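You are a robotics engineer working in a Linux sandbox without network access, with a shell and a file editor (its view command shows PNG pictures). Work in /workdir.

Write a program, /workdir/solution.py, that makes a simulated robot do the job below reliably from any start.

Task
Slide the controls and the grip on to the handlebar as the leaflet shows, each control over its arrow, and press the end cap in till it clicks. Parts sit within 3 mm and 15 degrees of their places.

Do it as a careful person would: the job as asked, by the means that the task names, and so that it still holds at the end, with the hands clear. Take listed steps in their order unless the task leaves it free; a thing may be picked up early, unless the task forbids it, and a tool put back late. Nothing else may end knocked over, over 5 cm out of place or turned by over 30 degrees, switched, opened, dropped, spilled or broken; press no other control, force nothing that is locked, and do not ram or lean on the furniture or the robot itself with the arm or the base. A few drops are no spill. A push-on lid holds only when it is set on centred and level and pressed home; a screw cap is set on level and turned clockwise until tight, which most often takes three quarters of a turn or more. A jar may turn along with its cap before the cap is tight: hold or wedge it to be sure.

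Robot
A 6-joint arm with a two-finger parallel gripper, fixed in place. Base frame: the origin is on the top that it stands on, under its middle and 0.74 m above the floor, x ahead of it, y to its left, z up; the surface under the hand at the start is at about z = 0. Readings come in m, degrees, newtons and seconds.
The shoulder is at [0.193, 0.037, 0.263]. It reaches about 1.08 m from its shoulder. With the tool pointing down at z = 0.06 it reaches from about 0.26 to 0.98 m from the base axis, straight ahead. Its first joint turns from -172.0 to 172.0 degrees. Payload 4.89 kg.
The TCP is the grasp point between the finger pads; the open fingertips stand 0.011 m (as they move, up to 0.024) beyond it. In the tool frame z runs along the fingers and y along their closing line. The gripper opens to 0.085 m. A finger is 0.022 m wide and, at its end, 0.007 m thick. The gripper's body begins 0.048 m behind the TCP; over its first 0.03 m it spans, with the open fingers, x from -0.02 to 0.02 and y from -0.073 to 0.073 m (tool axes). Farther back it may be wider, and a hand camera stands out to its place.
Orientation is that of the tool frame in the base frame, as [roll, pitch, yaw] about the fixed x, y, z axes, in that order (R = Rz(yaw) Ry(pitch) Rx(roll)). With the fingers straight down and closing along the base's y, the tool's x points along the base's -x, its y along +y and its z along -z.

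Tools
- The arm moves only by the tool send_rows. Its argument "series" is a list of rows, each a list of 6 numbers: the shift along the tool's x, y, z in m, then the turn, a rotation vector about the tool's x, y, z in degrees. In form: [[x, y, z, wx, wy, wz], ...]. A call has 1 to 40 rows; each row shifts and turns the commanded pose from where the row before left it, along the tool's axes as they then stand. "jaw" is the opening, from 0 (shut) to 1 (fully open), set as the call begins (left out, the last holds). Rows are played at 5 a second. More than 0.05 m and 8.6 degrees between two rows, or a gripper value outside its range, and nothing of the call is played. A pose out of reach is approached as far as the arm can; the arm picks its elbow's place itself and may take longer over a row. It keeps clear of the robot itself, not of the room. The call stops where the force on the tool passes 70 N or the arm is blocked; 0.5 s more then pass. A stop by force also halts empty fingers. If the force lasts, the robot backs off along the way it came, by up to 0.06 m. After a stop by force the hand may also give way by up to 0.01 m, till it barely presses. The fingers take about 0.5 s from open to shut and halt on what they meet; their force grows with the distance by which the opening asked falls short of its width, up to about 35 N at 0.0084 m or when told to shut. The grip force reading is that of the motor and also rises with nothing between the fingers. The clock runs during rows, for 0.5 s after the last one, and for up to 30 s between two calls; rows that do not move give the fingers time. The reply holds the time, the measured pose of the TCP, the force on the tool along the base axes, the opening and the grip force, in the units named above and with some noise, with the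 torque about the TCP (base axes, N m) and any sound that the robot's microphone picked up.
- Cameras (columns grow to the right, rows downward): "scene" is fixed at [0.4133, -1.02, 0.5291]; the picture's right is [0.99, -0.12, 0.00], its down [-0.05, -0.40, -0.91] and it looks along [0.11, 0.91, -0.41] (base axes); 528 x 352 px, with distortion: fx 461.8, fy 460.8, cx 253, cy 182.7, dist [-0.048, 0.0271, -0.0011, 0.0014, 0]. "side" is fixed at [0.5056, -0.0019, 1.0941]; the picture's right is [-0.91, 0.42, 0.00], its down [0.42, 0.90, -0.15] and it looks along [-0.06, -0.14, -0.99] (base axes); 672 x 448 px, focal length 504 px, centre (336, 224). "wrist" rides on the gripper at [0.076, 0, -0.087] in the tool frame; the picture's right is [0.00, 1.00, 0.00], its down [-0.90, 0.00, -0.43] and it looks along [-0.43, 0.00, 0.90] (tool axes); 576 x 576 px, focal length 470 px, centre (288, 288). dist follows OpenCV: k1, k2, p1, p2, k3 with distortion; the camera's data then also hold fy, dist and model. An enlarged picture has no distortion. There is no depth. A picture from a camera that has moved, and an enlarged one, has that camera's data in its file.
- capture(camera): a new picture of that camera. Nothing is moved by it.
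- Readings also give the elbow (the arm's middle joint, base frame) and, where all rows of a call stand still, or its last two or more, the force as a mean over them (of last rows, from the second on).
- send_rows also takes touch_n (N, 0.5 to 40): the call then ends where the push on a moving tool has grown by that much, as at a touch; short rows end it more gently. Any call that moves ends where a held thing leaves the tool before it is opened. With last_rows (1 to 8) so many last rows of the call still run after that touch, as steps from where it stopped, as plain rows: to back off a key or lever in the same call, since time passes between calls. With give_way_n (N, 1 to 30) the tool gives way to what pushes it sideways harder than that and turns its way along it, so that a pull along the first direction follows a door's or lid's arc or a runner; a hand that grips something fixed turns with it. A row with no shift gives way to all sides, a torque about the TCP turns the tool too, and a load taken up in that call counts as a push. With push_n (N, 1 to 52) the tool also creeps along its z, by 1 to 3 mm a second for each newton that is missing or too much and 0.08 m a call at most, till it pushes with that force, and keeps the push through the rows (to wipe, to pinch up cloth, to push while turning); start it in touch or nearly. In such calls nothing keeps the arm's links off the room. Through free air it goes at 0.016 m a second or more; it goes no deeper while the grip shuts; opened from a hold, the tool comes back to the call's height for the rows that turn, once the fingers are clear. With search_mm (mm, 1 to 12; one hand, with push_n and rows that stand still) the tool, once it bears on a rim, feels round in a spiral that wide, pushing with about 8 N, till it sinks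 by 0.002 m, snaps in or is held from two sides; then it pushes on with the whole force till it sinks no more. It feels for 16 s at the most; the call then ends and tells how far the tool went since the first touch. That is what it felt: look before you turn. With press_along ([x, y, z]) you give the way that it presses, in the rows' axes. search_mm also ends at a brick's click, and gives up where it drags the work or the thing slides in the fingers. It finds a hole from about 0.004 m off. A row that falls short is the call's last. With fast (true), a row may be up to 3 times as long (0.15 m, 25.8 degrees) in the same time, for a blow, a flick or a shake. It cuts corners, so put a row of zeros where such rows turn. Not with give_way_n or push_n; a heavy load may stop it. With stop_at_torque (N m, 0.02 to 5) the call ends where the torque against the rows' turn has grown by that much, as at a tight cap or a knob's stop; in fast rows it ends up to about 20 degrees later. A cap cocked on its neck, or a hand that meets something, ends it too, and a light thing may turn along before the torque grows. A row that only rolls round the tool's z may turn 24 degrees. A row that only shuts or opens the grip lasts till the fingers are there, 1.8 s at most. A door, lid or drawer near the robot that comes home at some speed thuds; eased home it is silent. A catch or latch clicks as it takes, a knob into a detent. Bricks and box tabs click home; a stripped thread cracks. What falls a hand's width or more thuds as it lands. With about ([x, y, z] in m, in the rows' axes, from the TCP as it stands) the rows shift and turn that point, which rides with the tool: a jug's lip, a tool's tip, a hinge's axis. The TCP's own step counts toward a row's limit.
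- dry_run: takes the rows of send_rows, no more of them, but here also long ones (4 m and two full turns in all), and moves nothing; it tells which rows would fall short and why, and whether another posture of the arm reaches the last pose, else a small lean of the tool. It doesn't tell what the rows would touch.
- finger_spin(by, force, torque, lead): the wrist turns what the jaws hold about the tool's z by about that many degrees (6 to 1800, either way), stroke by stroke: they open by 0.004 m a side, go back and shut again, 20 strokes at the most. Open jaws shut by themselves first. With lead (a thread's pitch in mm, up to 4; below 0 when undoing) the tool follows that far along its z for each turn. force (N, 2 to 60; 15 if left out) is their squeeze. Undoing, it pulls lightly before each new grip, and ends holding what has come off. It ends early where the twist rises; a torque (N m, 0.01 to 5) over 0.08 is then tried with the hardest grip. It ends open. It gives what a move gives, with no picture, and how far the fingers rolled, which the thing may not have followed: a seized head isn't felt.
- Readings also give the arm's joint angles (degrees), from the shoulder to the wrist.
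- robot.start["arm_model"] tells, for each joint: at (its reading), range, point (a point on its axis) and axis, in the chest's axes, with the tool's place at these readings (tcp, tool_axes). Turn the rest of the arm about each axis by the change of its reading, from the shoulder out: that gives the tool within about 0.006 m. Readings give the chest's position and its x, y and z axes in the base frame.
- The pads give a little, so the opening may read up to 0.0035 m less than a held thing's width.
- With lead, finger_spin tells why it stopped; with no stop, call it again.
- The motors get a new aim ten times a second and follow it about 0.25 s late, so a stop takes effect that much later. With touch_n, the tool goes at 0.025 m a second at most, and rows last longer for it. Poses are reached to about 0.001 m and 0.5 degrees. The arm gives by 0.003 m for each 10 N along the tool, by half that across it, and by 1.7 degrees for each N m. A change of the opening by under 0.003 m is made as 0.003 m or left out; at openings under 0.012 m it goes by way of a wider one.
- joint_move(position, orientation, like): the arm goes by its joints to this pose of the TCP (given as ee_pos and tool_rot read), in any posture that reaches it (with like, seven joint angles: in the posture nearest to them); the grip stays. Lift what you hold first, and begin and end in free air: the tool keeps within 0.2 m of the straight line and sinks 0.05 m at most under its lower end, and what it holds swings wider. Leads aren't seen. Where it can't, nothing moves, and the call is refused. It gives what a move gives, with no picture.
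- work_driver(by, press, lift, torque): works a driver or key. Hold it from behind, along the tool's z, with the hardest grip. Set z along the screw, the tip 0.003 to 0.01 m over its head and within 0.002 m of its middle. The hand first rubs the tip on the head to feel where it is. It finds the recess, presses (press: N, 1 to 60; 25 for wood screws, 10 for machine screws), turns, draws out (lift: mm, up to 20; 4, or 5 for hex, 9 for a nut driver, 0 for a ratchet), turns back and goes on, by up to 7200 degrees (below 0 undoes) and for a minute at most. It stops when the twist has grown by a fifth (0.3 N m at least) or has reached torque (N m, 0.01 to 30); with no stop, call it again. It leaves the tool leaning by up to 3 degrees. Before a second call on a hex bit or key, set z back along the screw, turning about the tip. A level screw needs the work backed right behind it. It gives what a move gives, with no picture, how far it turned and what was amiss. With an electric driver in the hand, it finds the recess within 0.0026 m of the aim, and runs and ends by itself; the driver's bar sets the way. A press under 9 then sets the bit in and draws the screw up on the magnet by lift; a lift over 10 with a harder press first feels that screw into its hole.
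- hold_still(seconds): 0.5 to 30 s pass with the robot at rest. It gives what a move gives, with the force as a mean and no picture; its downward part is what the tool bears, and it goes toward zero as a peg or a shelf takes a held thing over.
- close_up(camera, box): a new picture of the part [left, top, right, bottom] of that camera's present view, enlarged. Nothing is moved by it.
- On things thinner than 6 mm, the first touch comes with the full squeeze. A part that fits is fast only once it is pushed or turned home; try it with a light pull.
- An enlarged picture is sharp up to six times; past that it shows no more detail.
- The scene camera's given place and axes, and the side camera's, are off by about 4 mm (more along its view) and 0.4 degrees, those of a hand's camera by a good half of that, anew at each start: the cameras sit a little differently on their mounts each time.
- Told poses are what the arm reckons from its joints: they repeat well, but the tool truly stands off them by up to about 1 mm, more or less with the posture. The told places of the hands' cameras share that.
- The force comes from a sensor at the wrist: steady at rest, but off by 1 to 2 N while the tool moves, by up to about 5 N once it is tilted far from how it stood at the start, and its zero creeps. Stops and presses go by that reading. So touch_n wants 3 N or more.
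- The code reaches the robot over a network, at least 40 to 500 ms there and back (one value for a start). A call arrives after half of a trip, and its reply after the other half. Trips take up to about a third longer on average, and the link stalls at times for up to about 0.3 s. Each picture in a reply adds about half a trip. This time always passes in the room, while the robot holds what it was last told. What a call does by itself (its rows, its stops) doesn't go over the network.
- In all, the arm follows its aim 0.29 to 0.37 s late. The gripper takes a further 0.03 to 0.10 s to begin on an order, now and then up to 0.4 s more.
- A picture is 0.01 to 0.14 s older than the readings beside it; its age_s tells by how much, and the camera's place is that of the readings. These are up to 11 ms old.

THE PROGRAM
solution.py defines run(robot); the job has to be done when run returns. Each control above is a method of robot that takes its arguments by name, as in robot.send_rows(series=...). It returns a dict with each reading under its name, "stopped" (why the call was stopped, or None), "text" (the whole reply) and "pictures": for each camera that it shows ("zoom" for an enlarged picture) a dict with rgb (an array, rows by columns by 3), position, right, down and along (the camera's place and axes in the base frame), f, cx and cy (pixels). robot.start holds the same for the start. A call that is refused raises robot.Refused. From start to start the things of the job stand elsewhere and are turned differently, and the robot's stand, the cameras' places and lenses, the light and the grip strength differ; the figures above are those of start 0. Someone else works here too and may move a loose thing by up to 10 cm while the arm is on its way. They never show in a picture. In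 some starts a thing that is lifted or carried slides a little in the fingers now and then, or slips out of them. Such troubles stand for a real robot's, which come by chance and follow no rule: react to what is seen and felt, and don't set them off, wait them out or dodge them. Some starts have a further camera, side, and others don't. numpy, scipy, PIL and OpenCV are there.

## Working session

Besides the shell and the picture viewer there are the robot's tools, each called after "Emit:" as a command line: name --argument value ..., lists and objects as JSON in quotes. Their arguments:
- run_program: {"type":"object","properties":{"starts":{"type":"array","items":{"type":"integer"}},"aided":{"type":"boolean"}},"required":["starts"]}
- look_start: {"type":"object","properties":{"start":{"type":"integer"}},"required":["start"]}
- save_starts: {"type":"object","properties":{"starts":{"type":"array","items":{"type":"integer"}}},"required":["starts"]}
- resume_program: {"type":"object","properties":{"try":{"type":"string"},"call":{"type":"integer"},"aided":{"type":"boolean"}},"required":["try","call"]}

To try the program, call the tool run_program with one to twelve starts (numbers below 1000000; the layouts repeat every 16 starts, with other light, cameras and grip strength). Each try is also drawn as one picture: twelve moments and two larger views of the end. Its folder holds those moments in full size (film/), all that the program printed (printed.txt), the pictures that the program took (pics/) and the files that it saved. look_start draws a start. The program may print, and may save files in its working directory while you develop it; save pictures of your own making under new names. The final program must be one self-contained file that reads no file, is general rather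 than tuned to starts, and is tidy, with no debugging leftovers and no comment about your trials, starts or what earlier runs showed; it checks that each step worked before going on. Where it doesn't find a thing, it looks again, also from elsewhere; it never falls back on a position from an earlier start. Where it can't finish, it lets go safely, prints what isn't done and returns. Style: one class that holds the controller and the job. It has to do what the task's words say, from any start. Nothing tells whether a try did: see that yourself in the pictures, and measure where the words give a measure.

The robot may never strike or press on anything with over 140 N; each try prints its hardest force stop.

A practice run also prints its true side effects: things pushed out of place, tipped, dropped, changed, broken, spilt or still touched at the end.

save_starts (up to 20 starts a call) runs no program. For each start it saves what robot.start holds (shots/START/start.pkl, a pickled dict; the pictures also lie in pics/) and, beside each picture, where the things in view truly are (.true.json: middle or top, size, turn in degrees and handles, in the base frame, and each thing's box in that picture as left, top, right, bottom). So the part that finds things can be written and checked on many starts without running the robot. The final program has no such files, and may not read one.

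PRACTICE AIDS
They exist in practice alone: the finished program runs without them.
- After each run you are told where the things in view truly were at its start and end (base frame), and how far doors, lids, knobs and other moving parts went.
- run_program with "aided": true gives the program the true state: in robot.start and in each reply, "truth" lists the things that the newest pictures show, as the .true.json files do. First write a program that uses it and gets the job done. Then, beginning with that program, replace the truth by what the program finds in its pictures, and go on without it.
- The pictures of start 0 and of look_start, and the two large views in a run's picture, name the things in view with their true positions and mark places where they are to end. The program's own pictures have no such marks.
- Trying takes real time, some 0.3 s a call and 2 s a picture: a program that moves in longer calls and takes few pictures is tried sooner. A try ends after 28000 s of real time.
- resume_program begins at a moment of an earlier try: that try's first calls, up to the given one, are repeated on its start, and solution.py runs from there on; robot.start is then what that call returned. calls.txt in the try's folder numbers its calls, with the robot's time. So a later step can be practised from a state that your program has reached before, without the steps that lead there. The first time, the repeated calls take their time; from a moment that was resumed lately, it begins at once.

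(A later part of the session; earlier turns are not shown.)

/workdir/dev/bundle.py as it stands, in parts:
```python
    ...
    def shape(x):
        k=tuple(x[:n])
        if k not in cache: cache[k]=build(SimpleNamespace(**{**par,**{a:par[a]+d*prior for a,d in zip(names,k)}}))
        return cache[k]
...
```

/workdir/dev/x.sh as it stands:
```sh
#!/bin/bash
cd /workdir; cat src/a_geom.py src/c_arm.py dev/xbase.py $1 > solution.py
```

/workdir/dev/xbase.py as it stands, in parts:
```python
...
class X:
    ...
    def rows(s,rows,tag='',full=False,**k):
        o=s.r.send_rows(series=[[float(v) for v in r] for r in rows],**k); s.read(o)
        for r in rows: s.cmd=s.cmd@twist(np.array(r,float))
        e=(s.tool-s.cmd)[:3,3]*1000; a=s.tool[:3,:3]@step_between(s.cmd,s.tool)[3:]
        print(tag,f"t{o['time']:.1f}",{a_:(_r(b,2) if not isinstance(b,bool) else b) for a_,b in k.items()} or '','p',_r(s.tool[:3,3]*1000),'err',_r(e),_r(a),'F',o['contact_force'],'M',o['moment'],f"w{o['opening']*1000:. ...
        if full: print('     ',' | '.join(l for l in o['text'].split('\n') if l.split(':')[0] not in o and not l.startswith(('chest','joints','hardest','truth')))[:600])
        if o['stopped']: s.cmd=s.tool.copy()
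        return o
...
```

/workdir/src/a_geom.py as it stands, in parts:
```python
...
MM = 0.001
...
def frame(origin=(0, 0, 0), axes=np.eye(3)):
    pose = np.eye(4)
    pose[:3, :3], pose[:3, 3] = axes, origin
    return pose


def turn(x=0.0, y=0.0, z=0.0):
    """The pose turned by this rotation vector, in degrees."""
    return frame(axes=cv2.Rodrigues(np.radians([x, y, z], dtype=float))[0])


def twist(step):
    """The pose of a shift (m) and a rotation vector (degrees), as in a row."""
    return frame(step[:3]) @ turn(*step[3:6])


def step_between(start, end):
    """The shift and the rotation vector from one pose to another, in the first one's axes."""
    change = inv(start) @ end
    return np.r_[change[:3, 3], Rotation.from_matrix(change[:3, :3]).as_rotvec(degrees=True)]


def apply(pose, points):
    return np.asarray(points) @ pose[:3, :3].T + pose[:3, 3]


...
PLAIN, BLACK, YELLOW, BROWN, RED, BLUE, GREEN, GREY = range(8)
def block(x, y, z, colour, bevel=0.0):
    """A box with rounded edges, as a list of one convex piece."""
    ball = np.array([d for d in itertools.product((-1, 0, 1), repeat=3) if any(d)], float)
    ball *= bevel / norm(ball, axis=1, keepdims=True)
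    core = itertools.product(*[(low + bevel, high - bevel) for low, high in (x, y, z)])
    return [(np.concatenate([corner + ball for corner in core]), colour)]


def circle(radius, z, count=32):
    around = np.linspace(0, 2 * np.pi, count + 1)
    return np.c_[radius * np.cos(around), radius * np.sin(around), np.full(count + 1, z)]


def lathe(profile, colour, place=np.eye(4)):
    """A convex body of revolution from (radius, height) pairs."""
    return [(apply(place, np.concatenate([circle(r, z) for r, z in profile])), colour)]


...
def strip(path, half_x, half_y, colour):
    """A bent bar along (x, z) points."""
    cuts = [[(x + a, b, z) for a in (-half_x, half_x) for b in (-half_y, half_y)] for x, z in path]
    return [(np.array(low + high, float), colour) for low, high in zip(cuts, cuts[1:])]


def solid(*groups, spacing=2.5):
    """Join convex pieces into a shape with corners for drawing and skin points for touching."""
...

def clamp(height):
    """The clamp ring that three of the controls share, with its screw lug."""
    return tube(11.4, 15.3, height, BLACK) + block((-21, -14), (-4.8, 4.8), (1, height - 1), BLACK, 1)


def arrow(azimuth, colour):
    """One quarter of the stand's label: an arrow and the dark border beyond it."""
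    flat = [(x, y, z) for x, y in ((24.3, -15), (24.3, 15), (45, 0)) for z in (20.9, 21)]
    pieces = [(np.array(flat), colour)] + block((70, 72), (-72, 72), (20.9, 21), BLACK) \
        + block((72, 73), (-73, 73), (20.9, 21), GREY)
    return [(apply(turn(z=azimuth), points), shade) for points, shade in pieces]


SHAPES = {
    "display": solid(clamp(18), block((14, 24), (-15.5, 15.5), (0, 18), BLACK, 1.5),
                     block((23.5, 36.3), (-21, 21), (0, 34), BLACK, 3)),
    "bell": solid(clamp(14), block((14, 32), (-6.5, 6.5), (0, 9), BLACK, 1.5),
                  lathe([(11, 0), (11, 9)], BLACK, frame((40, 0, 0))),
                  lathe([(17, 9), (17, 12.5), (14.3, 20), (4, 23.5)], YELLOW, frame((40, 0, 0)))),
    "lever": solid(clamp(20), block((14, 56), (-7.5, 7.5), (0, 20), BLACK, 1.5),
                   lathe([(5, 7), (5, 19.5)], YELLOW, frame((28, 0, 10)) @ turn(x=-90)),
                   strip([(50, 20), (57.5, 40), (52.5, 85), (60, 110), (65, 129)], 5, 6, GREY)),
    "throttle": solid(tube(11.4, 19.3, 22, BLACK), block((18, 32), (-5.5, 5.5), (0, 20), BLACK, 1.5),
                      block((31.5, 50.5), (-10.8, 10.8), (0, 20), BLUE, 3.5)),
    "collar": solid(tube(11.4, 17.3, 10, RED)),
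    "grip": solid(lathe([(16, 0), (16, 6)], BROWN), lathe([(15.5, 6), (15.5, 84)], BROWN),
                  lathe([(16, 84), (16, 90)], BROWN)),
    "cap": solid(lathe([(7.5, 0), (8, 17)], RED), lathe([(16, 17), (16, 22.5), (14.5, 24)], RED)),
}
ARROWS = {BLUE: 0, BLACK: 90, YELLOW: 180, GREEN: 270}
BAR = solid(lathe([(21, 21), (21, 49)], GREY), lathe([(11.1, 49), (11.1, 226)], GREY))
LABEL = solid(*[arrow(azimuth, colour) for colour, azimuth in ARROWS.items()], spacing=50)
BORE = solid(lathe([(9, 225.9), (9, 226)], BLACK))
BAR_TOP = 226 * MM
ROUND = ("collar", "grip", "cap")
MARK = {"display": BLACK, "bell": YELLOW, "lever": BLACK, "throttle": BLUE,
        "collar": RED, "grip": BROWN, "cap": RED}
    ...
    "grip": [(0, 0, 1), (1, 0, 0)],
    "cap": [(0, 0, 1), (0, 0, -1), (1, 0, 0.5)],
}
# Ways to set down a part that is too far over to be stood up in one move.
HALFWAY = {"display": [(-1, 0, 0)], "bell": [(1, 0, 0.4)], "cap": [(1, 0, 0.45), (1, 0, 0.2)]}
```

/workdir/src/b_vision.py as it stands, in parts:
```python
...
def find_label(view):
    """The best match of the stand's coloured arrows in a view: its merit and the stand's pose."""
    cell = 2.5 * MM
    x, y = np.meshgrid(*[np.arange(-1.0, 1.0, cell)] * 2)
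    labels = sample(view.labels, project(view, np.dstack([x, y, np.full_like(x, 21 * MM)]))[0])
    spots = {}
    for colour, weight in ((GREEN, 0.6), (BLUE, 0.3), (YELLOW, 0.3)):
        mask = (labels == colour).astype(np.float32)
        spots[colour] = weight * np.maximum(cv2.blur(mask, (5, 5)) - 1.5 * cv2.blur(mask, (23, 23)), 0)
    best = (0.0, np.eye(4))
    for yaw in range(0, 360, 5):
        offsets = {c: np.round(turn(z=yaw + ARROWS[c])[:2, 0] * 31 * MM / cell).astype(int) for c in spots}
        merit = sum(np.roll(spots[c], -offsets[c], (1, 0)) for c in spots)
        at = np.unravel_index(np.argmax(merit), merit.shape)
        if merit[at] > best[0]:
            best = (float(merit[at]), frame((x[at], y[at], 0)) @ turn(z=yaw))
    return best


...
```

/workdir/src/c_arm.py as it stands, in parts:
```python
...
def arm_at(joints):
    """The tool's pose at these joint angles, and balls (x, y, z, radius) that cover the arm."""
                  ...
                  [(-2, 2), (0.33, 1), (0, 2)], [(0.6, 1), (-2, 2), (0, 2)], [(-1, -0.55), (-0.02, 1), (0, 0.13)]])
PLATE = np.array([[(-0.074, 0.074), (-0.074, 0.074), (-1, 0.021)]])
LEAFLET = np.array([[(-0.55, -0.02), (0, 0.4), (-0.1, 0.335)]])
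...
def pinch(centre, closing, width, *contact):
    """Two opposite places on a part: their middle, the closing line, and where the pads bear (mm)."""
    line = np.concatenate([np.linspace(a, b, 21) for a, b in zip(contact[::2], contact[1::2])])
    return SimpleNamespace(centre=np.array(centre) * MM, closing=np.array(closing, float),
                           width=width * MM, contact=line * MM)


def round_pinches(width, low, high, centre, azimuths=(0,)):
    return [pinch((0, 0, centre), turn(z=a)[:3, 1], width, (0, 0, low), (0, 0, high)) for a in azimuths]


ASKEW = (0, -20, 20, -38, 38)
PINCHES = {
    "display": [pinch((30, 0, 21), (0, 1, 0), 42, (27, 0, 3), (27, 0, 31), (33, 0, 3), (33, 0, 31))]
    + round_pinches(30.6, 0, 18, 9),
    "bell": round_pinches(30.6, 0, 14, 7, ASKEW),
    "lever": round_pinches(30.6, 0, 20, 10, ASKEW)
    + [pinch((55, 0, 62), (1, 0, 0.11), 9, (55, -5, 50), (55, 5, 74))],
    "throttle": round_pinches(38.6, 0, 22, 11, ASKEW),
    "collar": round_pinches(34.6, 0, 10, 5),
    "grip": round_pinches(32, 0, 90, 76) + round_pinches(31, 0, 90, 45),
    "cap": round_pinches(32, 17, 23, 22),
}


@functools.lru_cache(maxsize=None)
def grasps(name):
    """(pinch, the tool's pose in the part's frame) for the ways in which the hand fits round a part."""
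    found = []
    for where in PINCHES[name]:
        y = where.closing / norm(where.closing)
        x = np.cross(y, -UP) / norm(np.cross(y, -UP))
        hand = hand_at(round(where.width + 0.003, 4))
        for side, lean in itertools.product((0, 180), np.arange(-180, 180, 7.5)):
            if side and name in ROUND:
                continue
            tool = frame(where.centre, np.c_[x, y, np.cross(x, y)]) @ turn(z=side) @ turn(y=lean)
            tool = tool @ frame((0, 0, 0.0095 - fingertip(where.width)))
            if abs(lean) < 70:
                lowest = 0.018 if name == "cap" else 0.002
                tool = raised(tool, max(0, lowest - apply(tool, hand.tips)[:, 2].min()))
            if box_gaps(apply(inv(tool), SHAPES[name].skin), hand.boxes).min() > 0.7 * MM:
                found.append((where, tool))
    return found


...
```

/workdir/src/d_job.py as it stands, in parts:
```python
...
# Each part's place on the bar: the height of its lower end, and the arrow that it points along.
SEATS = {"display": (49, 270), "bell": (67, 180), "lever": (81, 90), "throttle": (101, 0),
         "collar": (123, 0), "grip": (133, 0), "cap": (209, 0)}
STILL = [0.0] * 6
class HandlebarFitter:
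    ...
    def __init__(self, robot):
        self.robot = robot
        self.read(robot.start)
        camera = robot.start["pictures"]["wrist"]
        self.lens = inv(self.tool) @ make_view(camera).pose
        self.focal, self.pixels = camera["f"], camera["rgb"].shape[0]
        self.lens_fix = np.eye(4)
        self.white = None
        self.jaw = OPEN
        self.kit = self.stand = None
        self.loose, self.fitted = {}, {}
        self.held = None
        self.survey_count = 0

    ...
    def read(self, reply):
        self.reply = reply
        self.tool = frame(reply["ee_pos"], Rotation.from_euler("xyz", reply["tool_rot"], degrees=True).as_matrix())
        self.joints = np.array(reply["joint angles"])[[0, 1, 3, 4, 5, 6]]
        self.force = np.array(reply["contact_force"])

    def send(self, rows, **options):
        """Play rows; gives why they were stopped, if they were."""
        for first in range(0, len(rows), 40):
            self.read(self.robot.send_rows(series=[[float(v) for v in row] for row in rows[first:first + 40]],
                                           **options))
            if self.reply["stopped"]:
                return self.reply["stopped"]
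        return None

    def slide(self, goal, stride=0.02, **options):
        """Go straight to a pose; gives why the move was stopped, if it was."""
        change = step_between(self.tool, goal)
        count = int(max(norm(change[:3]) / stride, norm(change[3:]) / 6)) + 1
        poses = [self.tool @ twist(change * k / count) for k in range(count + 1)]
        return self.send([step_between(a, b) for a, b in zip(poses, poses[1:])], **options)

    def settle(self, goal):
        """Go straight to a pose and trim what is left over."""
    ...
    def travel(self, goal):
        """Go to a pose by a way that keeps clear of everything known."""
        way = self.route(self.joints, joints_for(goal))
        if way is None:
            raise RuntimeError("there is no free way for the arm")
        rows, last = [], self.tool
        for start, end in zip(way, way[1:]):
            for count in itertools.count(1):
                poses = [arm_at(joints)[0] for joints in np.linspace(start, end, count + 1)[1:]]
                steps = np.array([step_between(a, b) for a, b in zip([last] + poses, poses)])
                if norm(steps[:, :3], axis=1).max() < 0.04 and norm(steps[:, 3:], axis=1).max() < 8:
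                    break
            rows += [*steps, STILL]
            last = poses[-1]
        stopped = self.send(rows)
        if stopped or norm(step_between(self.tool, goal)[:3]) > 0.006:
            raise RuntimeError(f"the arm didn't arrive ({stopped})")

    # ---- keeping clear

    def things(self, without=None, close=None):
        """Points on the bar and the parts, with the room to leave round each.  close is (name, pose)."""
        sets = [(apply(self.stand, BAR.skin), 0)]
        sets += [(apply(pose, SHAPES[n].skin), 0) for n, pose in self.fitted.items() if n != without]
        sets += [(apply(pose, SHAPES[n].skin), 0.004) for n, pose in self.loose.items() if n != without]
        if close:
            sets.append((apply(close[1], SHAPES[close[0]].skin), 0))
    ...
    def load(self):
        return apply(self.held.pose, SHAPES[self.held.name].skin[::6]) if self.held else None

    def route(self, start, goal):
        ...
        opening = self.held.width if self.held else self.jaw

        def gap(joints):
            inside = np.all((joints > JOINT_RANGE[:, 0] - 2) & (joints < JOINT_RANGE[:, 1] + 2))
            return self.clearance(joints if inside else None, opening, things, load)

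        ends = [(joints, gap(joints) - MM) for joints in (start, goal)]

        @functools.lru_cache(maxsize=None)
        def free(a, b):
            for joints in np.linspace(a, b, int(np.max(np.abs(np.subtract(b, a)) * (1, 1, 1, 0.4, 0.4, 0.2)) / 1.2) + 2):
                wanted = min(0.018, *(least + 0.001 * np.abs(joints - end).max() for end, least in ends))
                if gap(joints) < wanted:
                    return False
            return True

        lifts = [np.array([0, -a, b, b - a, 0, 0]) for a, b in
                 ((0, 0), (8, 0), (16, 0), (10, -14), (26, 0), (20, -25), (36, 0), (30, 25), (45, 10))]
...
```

View /workdir/pics/a.png

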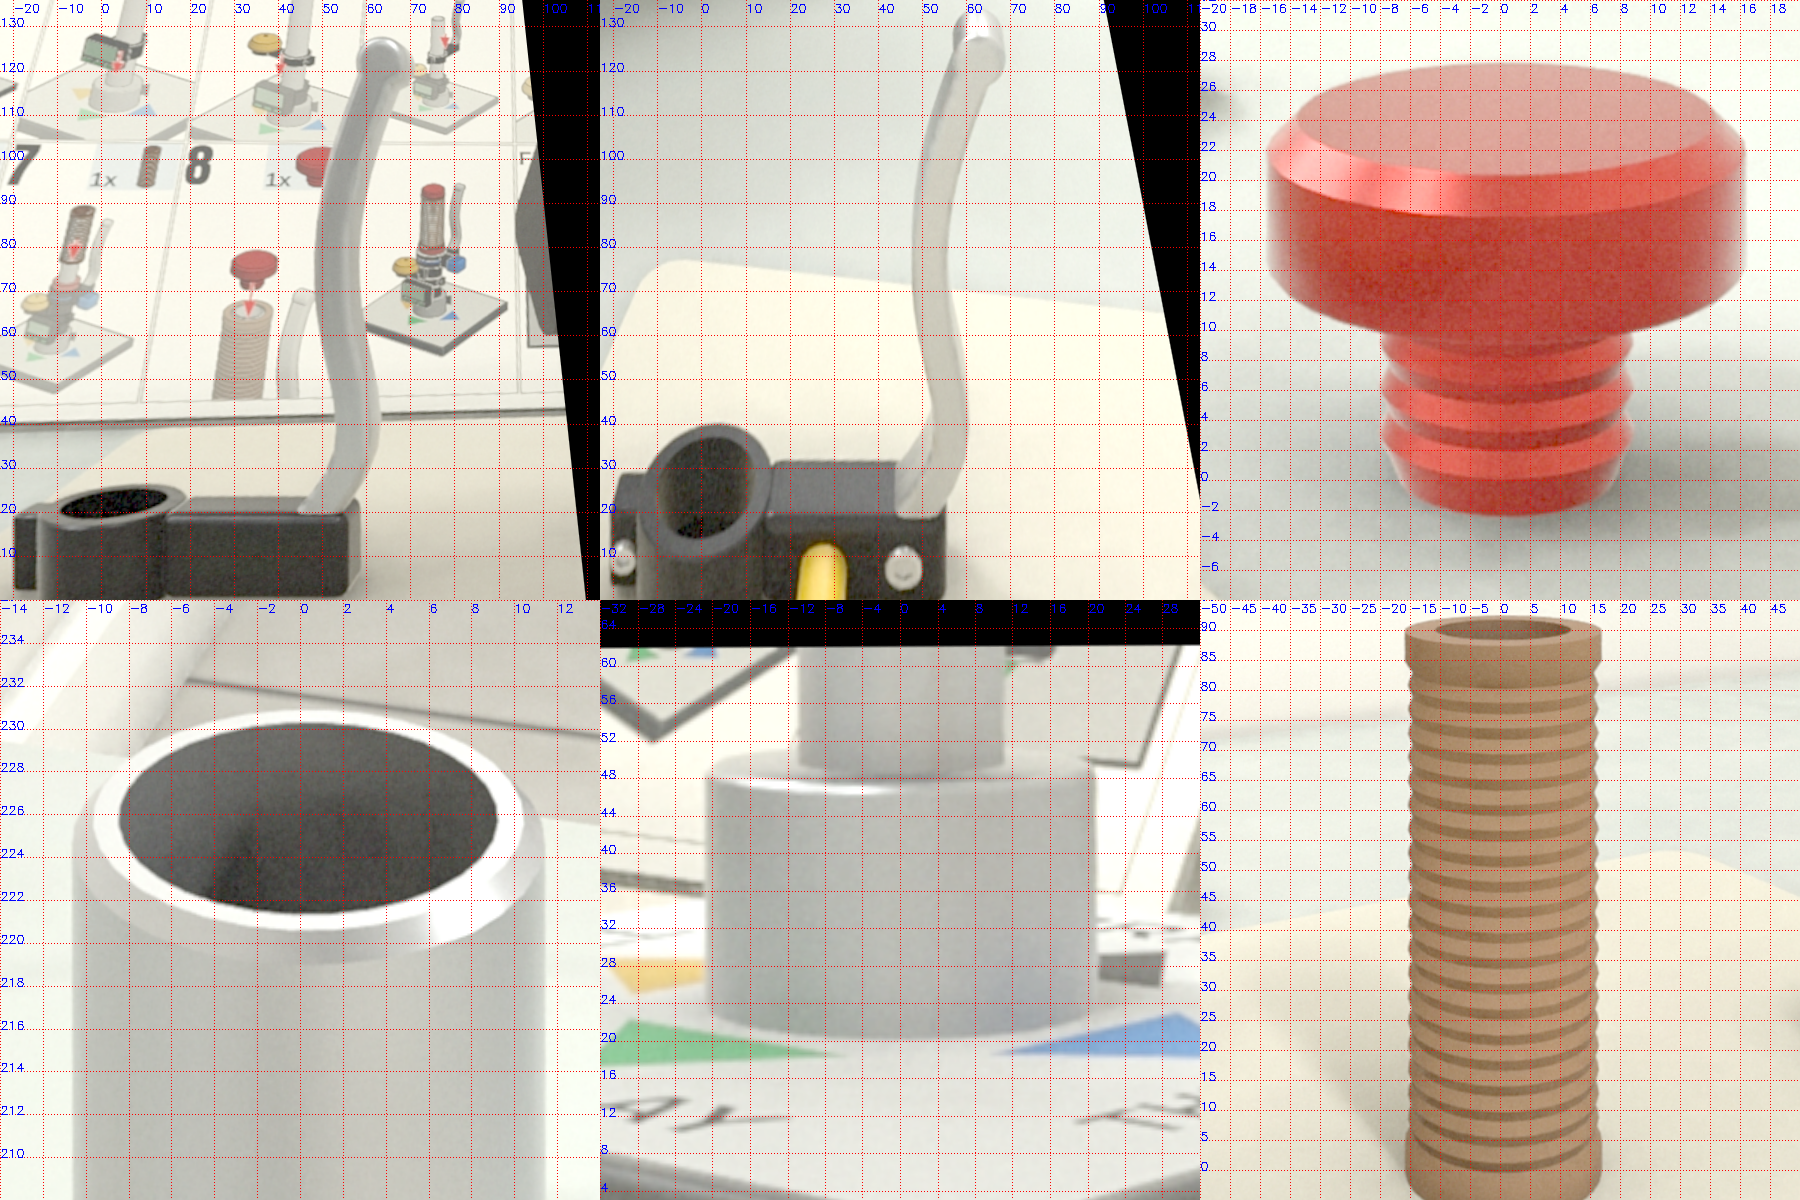

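```bash
cd /workdir; cat > dev/ed.py <<'E'
import re
def sub(f,a,b):
    p='/workdir/src/'+f; s=open(p).read()
    assert s.count(a)==1,(f,s.count(a),a[:60]); open(p,'w').write(s.replace(a,b))
def between(f,a,b,new):
    p='/workdir/src/'+f; s=open(p).read()
    assert s.count(a)==1,(f,s.count(a),a); i=s.index(a); j=s.index(b,i+1) if b else len(s)
    open(p,'w').write(s[:i]+new+s[j:])
def method(f,name,new):
    """replace a def (function or method) by name"""
    p='/workdir/src/'+f; s=open(p).read()
    m=re.search(r'^( *)def '+name+r'\(',s,re.M); ind=m.group(1)
    e=re.search(r'\n+(?='+(ind+r'(def |# ----|@)|' if ind else '')+r'[^\s])',s[m.end():]); j=m.end()+e.start() if e else len(s.rstrip())
    open(p,'w').write(s[:m.start()]+new.strip('\n')+s[j:])
E
python3 - <<'E'
exec(open('/workdir/dev/ed.py').read())
method('a_geom.py','tube','''
def tube(inner, outer, height, colour, bevel=0.0):
    wall = [(inner, 0), (inner, height), (outer, bevel), (outer, height - bevel), (outer - bevel, 0),
            (outer - bevel, height)]
    rims = np.array([circle(r, z) for r, z in wall])
    return [(rims[:, k:k + 2].reshape(-1, 3), colour) for k in range(rims.shape[1] - 1)]
''')
between('a_geom.py','def clamp(height):','BAR_TOP =','''def clamp(height):
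    """The clamp ring that three of the controls share, with its screw lug."""
    return tube(11.4, 15.4, height, BLACK) + block((-21.3, -14), (-4.85, 4.85), (0.9, height - 0.9), BLACK, 1)


def arrow(azimuth, colour):
    """One quarter of the stand's label: an arrow and the dark border beyond it."""
    z = (22, 22.1)
    flat = [(x, y, level) for x, y in ((25.4, -15.2), (25.4, 15.2), (46.75, 0)) for level in z]
    pieces = [(np.array(flat), colour)] + block((70.4, 72), (-72, 72), z, BLACK) + block((72, 73), (-73, 73), z, GREY)
    return [(apply(turn(z=azimuth), points), shade) for points, shade in pieces]


BLADE = [(49, 20), (55, 30), (56.5, 40), (55.3, 50), (53.3, 60), (52, 78), (53, 90), (55.5, 100), (63, 122), (64, 129)]
SHAPES = {
    "display": solid(clamp(20), block((14.2, 25), (-15.5, 15.5), (0, 19.7), BLACK, 1.5),
                     block((22.7, 35.8), (-20.85, 20.85), (0, 34), BLACK, 2.8)),
    "bell": solid(clamp(14), block((14.5, 32), (-6.8, 6.8), (0, 9.4), BLACK, 1.5),
                  lathe([(11.3, 0), (11.3, 9)], BLACK, frame((39.9, 0, 0))),
                  lathe([(16.75, 9.1), (16.75, 11), (13.9, 20.5), (2, 25.2)], YELLOW, frame((39.9, 0, 0)))),
    "lever": solid(clamp(20), block((14.5, 55.4), (-7.55, 7.55), (0, 19.8), BLACK, 1.5),
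                   lathe([(4.7, 7), (4.7, 19.6)], YELLOW, frame((27.9, 0, 10.4)) @ turn(x=-90)),
                   strip(BLADE, 4.6, 5.5, GREY)),
    "throttle": solid(tube(11.4, 19.35, 22, BLACK), block((18, 33), (-5.8, 5.8), (0, 20.2), BLACK, 1.5),
                      block((31.2, 49.7), (-10.8, 10.8), (0, 20.5), BLUE, 3.6)),
    "collar": solid(tube(11.4, 17.4, 10, RED, 0.7)),
    "grip": solid(lathe([(16.3, 0), (16.3, 5)], BROWN), lathe([(15.6, 5), (15.6, 84)], BROWN),
                  lathe([(16.3, 84), (16.3, 90)], BROWN)),
    "cap": solid(lathe([(7, 0), (8.3, 3), (8.3, 14)], RED), lathe([(15.95, 14), (15.95, 21.8), (14, 24)], RED)),
}
ARROWS = {BLUE: 0, BLACK: 90, YELLOW: 180, GREEN: 270}
BAR = solid(lathe([(21, 22), (21, 49)], GREY), lathe([(11.1, 49), (11.1, 226)], GREY))
LABEL = solid(*[arrow(azimuth, colour) for colour, azimuth in ARROWS.items()], spacing=50)
BORE = solid(lathe([(8.9, 225.95), (8.9, 226)], BLACK))
LABEL_TOP = 22 * MM
''')
sub('a_geom.py','''"cap": [(0, 0, 1), (0, 0, -1), (1, 0, 0.5)],''','''"cap": [(0, 0, 1), (0, 0, -1), (1, 0, 0), (1, 0, 0.69)],''')
sub('a_geom.py','''"cap": [(1, 0, 0.45), (1, 0, 0.2)]''','''"cap": [(1, 0, 0)]''')
sub('b_vision.py','np.full_like(x, 21 * MM)','np.full_like(x, LABEL_TOP)')
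sub('c_arm.py','(-0.074, 0.074), (-1, 0.021)','(-0.074, 0.074), (-1, LABEL_TOP)')
between('c_arm.py','PINCHES = {','@functools.lru_cache(maxsize=None)\ndef grasps','''PINCHES = {
    "display": [pinch((29.2, 0, 21), (0, 1, 0), 41.8, (26, 0, 3), (26, 0, 31), (32.5, 0, 3), (32.5, 0, 31))]
    + round_pinches(30.8, 0, 20, 10),
    "bell": round_pinches(30.8, 0, 14, 7, ASKEW),
    "lever": round_pinches(30.8, 0, 20, 10, ASKEW)
    + [pinch((53, 0, 70), (1, 0, 0.04), 10.4, (53, -5, 58), (53, 5, 82))],
    "throttle": round_pinches(38.7, 0, 22, 11, ASKEW),
    "collar": round_pinches(34.8, 0, 10, 5),
    "grip": round_pinches(32.6, 0, 90, 76) + round_pinches(32, 0, 90, 45),
    "cap": round_pinches(32, 14, 22, 20),
}


''')
sub('c_arm.py','lowest = 0.018 if','lowest = 0.015 if')
p='/workdir/src/d_job.py'; s=open(p).read().replace('0.021','LABEL_TOP'); open(p,'w').write(s)
between('d_job.py','SEATS = {','STILL =','''SEATS = {"display": (49, 270), "bell": (69, 180), "lever": (83, 90), "throttle": (103, 0),
         "collar": (125, 0), "grip": (135, 0), "cap": (212, 0)}
''')
sub('d_job.py','''        self.read(robot.start)
''','''        self.read(robot.start)
        self.asked = self.tool
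''')
method('d_job.py','send','''
    def send(self, rows, **options):
        """Play rows, keeping track of the pose asked for; gives why they were stopped, if they were."""
        for first in range(0, len(rows), 40):
            series = [[float(v) for v in row] for row in rows[first:first + 40]]
            self.read(self.robot.send_rows(series=series, **options))
            if self.reply["stopped"] or "push_n" in options:
                self.asked = self.tool
                return self.reply["stopped"]
            self.asked = functools.reduce(np.matmul, map(twist, series), self.asked)
        return None
''')
method('d_job.py','slide','''
    def slide(self, goal, stride=0.02, **options):
        """Go straight to a pose; gives why the move was stopped, if it was."""
        change = step_between(self.asked, goal)
        count = int(max(norm(change[:3]) / stride, norm(change[3:]) / 6)) + 1
        poses = [self.asked @ twist(change * k / count) for k in range(count + 1)]
        return self.send([step_between(a, b) for a, b in zip(poses, poses[1:])], **options)
''')
method('d_job.py','settle','''
    def feel(self):
        """The force on the tool at rest."""
        self.send([STILL] * 3)
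        return np.array(self.reply.get("mean force", self.reply["contact_force"]))
''')
sub('d_job.py','''        self.force = np.array(reply["contact_force"])
''','')
between('d_job.py','        rows, last = [], self.tool','    # ---- keeping clear','''        rows, last = [], self.asked
        for start, end in zip(way, way[1:]):
            for count in itertools.count(1):
                poses = [arm_at(joints)[0] for joints in np.linspace(start, end, count + 1)[1:]]
                steps = np.array([step_between(a, b) for a, b in zip([last] + poses, poses)])
                if norm(steps[:, :3], axis=1).max() < 0.045 and norm(steps[:, 3:], axis=1).max() < 8.4:
                    break
            rows += [*steps, STILL]
            last = poses[-1]
        stopped = self.send(rows)
        left = step_between(self.asked, self.tool)
        self.asked = self.asked @ twist(left * (1 if norm(left[:3]) > 0.002 else 0.3))
        if stopped or norm(step_between(self.tool, goal)[:3]) > 0.006:
            raise RuntimeError(f"the arm didn't arrive ({stopped})")

''')
E
python3 - <<'E'
import pickle
d=pickle.load(open('/workdir/shots/0/start.pkl','rb')); print([k for k in d])
E
grep -h -o "mean[^|]*" runs/00[4-7]*/printed.txt | head -3
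```

```text
['stopped', 'text', 'time', 'ee_pos', 'tool_rot', 'contact_force', 'moment', 'opening', 'gripper_force', 'joint angles', 'elbow', 'chest position', 'chest axes', 'pictures', 'arm_model']
mean force: [-1.46, -1.71, 1.15]
mean force: [-0.17, 0.09, 1.37]
mean force: [-0.01, -0.12, 0.21]
```

```bash
cd /workdir; ls; ls src dev; wc -l src/*; cat src/a_geom.py
```

```text
dev
pics
runs
shots
solution.py
src
start0
dev:
b1.py
b2.py
b3.py
b4.py
base.py
build.sh
bundle.py
c1.py
debug.py
e1.py
e2.py
e3.py
e4.py
ed.py
kin.py
lay.py
mont.py
ov.py
t1.py
t10.py
t11.py
t12.py
t2.py
t3.py
t4.py
t5.py
t6.py
t7.py
t8.py
t9.py
util.py
vis.py
x.sh
x1.py
x2.py
xbase.py

src:
a_geom.py
b_vision.py
c_arm.py
d_job.py
e_job.py
  180 src/a_geom.py
  226 src/b_vision.py
  174 src/c_arm.py
  279 src/d_job.py
  408 src/e_job.py
 1267 total
"""Fit the handlebar kit: display, bell, brake lever, throttle, collar, grip and end cap.

Poses are 4x4 matrices in metres; shapes are written in millimetres.  A part's frame has its
origin in the middle of its bore's lower end, z along the bore and x towards its body.  The
stand's frame lies on the table under the bar, with x along the THROTTLE arrow.
"""
import functools
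import itertools
from types import SimpleNamespace

import cv2
import numpy as np
from numpy.linalg import inv, norm
from scipy.spatial import ConvexHull, cKDTree
from scipy.spatial.transform import Rotation

MM = 0.001
UP = np.array([0.0, 0.0, 1.0])


# ------------------------------------------------------------------------------------ poses

def frame(origin=(0, 0, 0), axes=np.eye(3)):
    pose = np.eye(4)
    pose[:3, :3], pose[:3, 3] = axes, origin
    return pose


def turn(x=0.0, y=0.0, z=0.0):
    """The pose turned by this rotation vector, in degrees."""
    return frame(axes=cv2.Rodrigues(np.radians([x, y, z], dtype=float))[0])


def twist(step):
    """The pose of a shift (m) and a rotation vector (degrees), as in a row."""
    return frame(step[:3]) @ turn(*step[3:6])


def step_between(start, end):
    """The shift and the rotation vector from one pose to another, in the first one's axes."""
    change = inv(start) @ end
    return np.r_[change[:3, 3], Rotation.from_matrix(change[:3, :3]).as_rotvec(degrees=True)]


def apply(pose, points):
    return np.asarray(points) @ pose[:3, :3].T + pose[:3, 3]


def raised(pose, height):
    return frame(height * UP) @ pose


def heading(vector):
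    return np.degrees(np.arctan2(vector[1], vector[0]))


def angle(a, b):
    return np.degrees(np.arccos(np.clip(np.dot(a, b) / (norm(a) * norm(b)), -1, 1)))


def swing(a, b):
    """The shortest turn that takes direction a to direction b."""
    axis = np.cross(a, b)
    return turn(*angle(a, b) * (axis / norm(axis) if norm(axis) > 1e-9 else np.array([0, 1, 0])))


def hand_axes(azimuth, lean):
    """A hand with its camera towards the azimuth and its body leaning away from that side."""
    return turn(z=azimuth) @ turn(x=180) @ turn(y=lean)


# ----------------------------------------------------------------------------------- shapes

PLAIN, BLACK, YELLOW, BROWN, RED, BLUE, GREEN, GREY = range(8)


def block(x, y, z, colour, bevel=0.0):
    """A box with rounded edges, as a list of one convex piece."""
    ball = np.array([d for d in itertools.product((-1, 0, 1), repeat=3) if any(d)], float)
    ball *= bevel / norm(ball, axis=1, keepdims=True)
    core = itertools.product(*[(low + bevel, high - bevel) for low, high in (x, y, z)])
    return [(np.concatenate([corner + ball for corner in core]), colour)]


def circle(radius, z, count=32):
    around = np.linspace(0, 2 * np.pi, count + 1)
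    return np.c_[radius * np.cos(around), radius * np.sin(around), np.full(count + 1, z)]


def lathe(profile, colour, place=np.eye(4)):
    """A convex body of revolution from (radius, height) pairs."""
    return [(apply(place, np.concatenate([circle(r, z) for r, z in profile])), colour)]


def tube(inner, outer, height, colour, bevel=0.0):
    wall = [(inner, 0), (inner, height), (outer, bevel), (outer, height - bevel), (outer - bevel, 0),
            (outer - bevel, height)]
    rims = np.array([circle(r, z) for r, z in wall])
    return [(rims[:, k:k + 2].reshape(-1, 3), colour) for k in range(rims.shape[1] - 1)]


def strip(path, half_x, half_y, colour):
    """A bent bar along (x, z) points."""
    cuts = [[(x + a, b, z) for a in (-half_x, half_x) for b in (-half_y, half_y)] for x, z in path]
    return [(np.array(low + high, float), colour) for low, high in zip(cuts, cuts[1:])]


def solid(*groups, spacing=2.5):
    """Join convex pieces into a shape with corners for drawing and skin points for touching."""
    corners, colours, skin = [], [], []
    for points, colour in itertools.chain(*groups):
        points = np.unique(np.round(points, 3), axis=0)
        hull = ConvexHull(points)
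        corners.append(points[hull.vertices] * MM)
        colours.append(colour)
        for a, b, c in points[hull.simplices]:
            n = int(max(norm(b - a), norm(c - a), norm(c - b)) / spacing) + 1
            i, j = np.triu_indices(n + 1)
            skin.append(a + np.outer(i / n, b - a) + np.outer(1 - j / n, c - a))
    skin = np.concatenate(skin)
    skin = skin[np.unique(np.round(skin / spacing), axis=0, return_index=True)[1]] * MM
    ends = np.cumsum([0] + [len(c) for c in corners])
    coloured = np.concatenate([c for c, colour in zip(corners, colours) if colour != GREY] or corners)
    return SimpleNamespace(
        corners=np.concatenate(corners), spans=list(zip(ends, ends[1:])), colours=colours,
        centres=np.array([c.mean(0) for c in corners]), skin=skin,
        middle=(coloured.min(0) + coloured.max(0)) / 2, radius=norm(np.ptp(coloured, axis=0)) / 2)


def clamp(height):
    """The clamp ring that three of the controls share, with its screw lug."""
    return tube(11.4, 15.4, height, BLACK) + block((-21.3, -14), (-4.85, 4.85), (0.9, height - 0.9), BLACK, 1)


def arrow(azimuth, colour):
    """One quarter of the stand's label: an arrow and the dark border beyond it."""
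    z = (22, 22.1)
    flat = [(x, y, level) for x, y in ((25.4, -15.2), (25.4, 15.2), (46.75, 0)) for level in z]
    pieces = [(np.array(flat), colour)] + block((70.4, 72), (-72, 72), z, BLACK) + block((72, 73), (-73, 73), z, GREY)
    return [(apply(turn(z=azimuth), points), shade) for points, shade in pieces]


BLADE = [(49, 20), (55, 30), (56.5, 40), (55.3, 50), (53.3, 60), (52, 78), (53, 90), (55.5, 100), (63, 122), (64, 129)]
SHAPES = {
    "display": solid(clamp(20), block((14.2, 25), (-15.5, 15.5), (0, 19.7), BLACK, 1.5),
                     block((22.7, 35.8), (-20.85, 20.85), (0, 34), BLACK, 2.8)),
    "bell": solid(clamp(14), block((14.5, 32), (-6.8, 6.8), (0, 9.4), BLACK, 1.5),
                  lathe([(11.3, 0), (11.3, 9)], BLACK, frame((39.9, 0, 0))),
                  lathe([(16.75, 9.1), (16.75, 11), (13.9, 20.5), (2, 25.2)], YELLOW, frame((39.9, 0, 0)))),
    "lever": solid(clamp(20), block((14.5, 55.4), (-7.55, 7.55), (0, 19.8), BLACK, 1.5),
                   lathe([(4.7, 7), (4.7, 19.6)], YELLOW, frame((27.9, 0, 10.4)) @ turn(x=-90)),
                   strip(BLADE, 4.6, 5.5, GREY)),
    "throttle": solid(tube(11.4, 19.35, 22, BLACK), block((18, 33), (-5.8, 5.8), (0, 20.2), BLACK, 1.5),
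                      block((31.2, 49.7), (-10.8, 10.8), (0, 20.5), BLUE, 3.6)),
    "collar": solid(tube(11.4, 17.4, 10, RED, 0.7)),
    "grip": solid(lathe([(16.3, 0), (16.3, 5)], BROWN), lathe([(15.6, 5), (15.6, 84)], BROWN),
                  lathe([(16.3, 84), (16.3, 90)], BROWN)),
    "cap": solid(lathe([(7, 0), (8.3, 3), (8.3, 14)], RED), lathe([(15.95, 14), (15.95, 21.8), (14, 24)], RED)),
}
ARROWS = {BLUE: 0, BLACK: 90, YELLOW: 180, GREEN: 270}
BAR = solid(lathe([(21, 22), (21, 49)], GREY), lathe([(11.1, 49), (11.1, 226)], GREY))
LABEL = solid(*[arrow(azimuth, colour) for colour, azimuth in ARROWS.items()], spacing=50)
BORE = solid(lathe([(8.9, 225.95), (8.9, 226)], BLACK))
LABEL_TOP = 22 * MM
BAR_TOP = 226 * MM
ROUND = ("collar", "grip", "cap")
MARK = {"display": BLACK, "bell": YELLOW, "lever": BLACK, "throttle": BLUE,
        "collar": RED, "grip": BROWN, "cap": RED}
# The ways a part can lie, each as the direction of its own frame that is then on top.
RESTS = {
    "display": [(0, 0, 1), (-1, 0, 0), (0, 1, 0), (0, -1, 0), (-0.4, 0, -1), (1, 0, -0.5)],
    "bell": [(0, 0, 1), (0.2, 0, -1), (0, 1, 0), (0, -1, 0)],
    "lever": [(0, 0, 1), (0, 1, 0.1), (0, -1, 0.1)],
    "throttle": [(0, 0, 1), (0.2, 1, 0), (0.2, -1, 0)],
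    "collar": [(0, 0, 1), (1, 0, 0)],
    "grip": [(0, 0, 1), (1, 0, 0)],
    "cap": [(0, 0, 1), (0, 0, -1), (1, 0, 0), (1, 0, 0.69)],
}
# Ways to set down a part that is too far over to be stood up in one move.
HALFWAY = {"display": [(-1, 0, 0)], "bell": [(1, 0, 0.4)], "cap": [(1, 0, 0)]}
```

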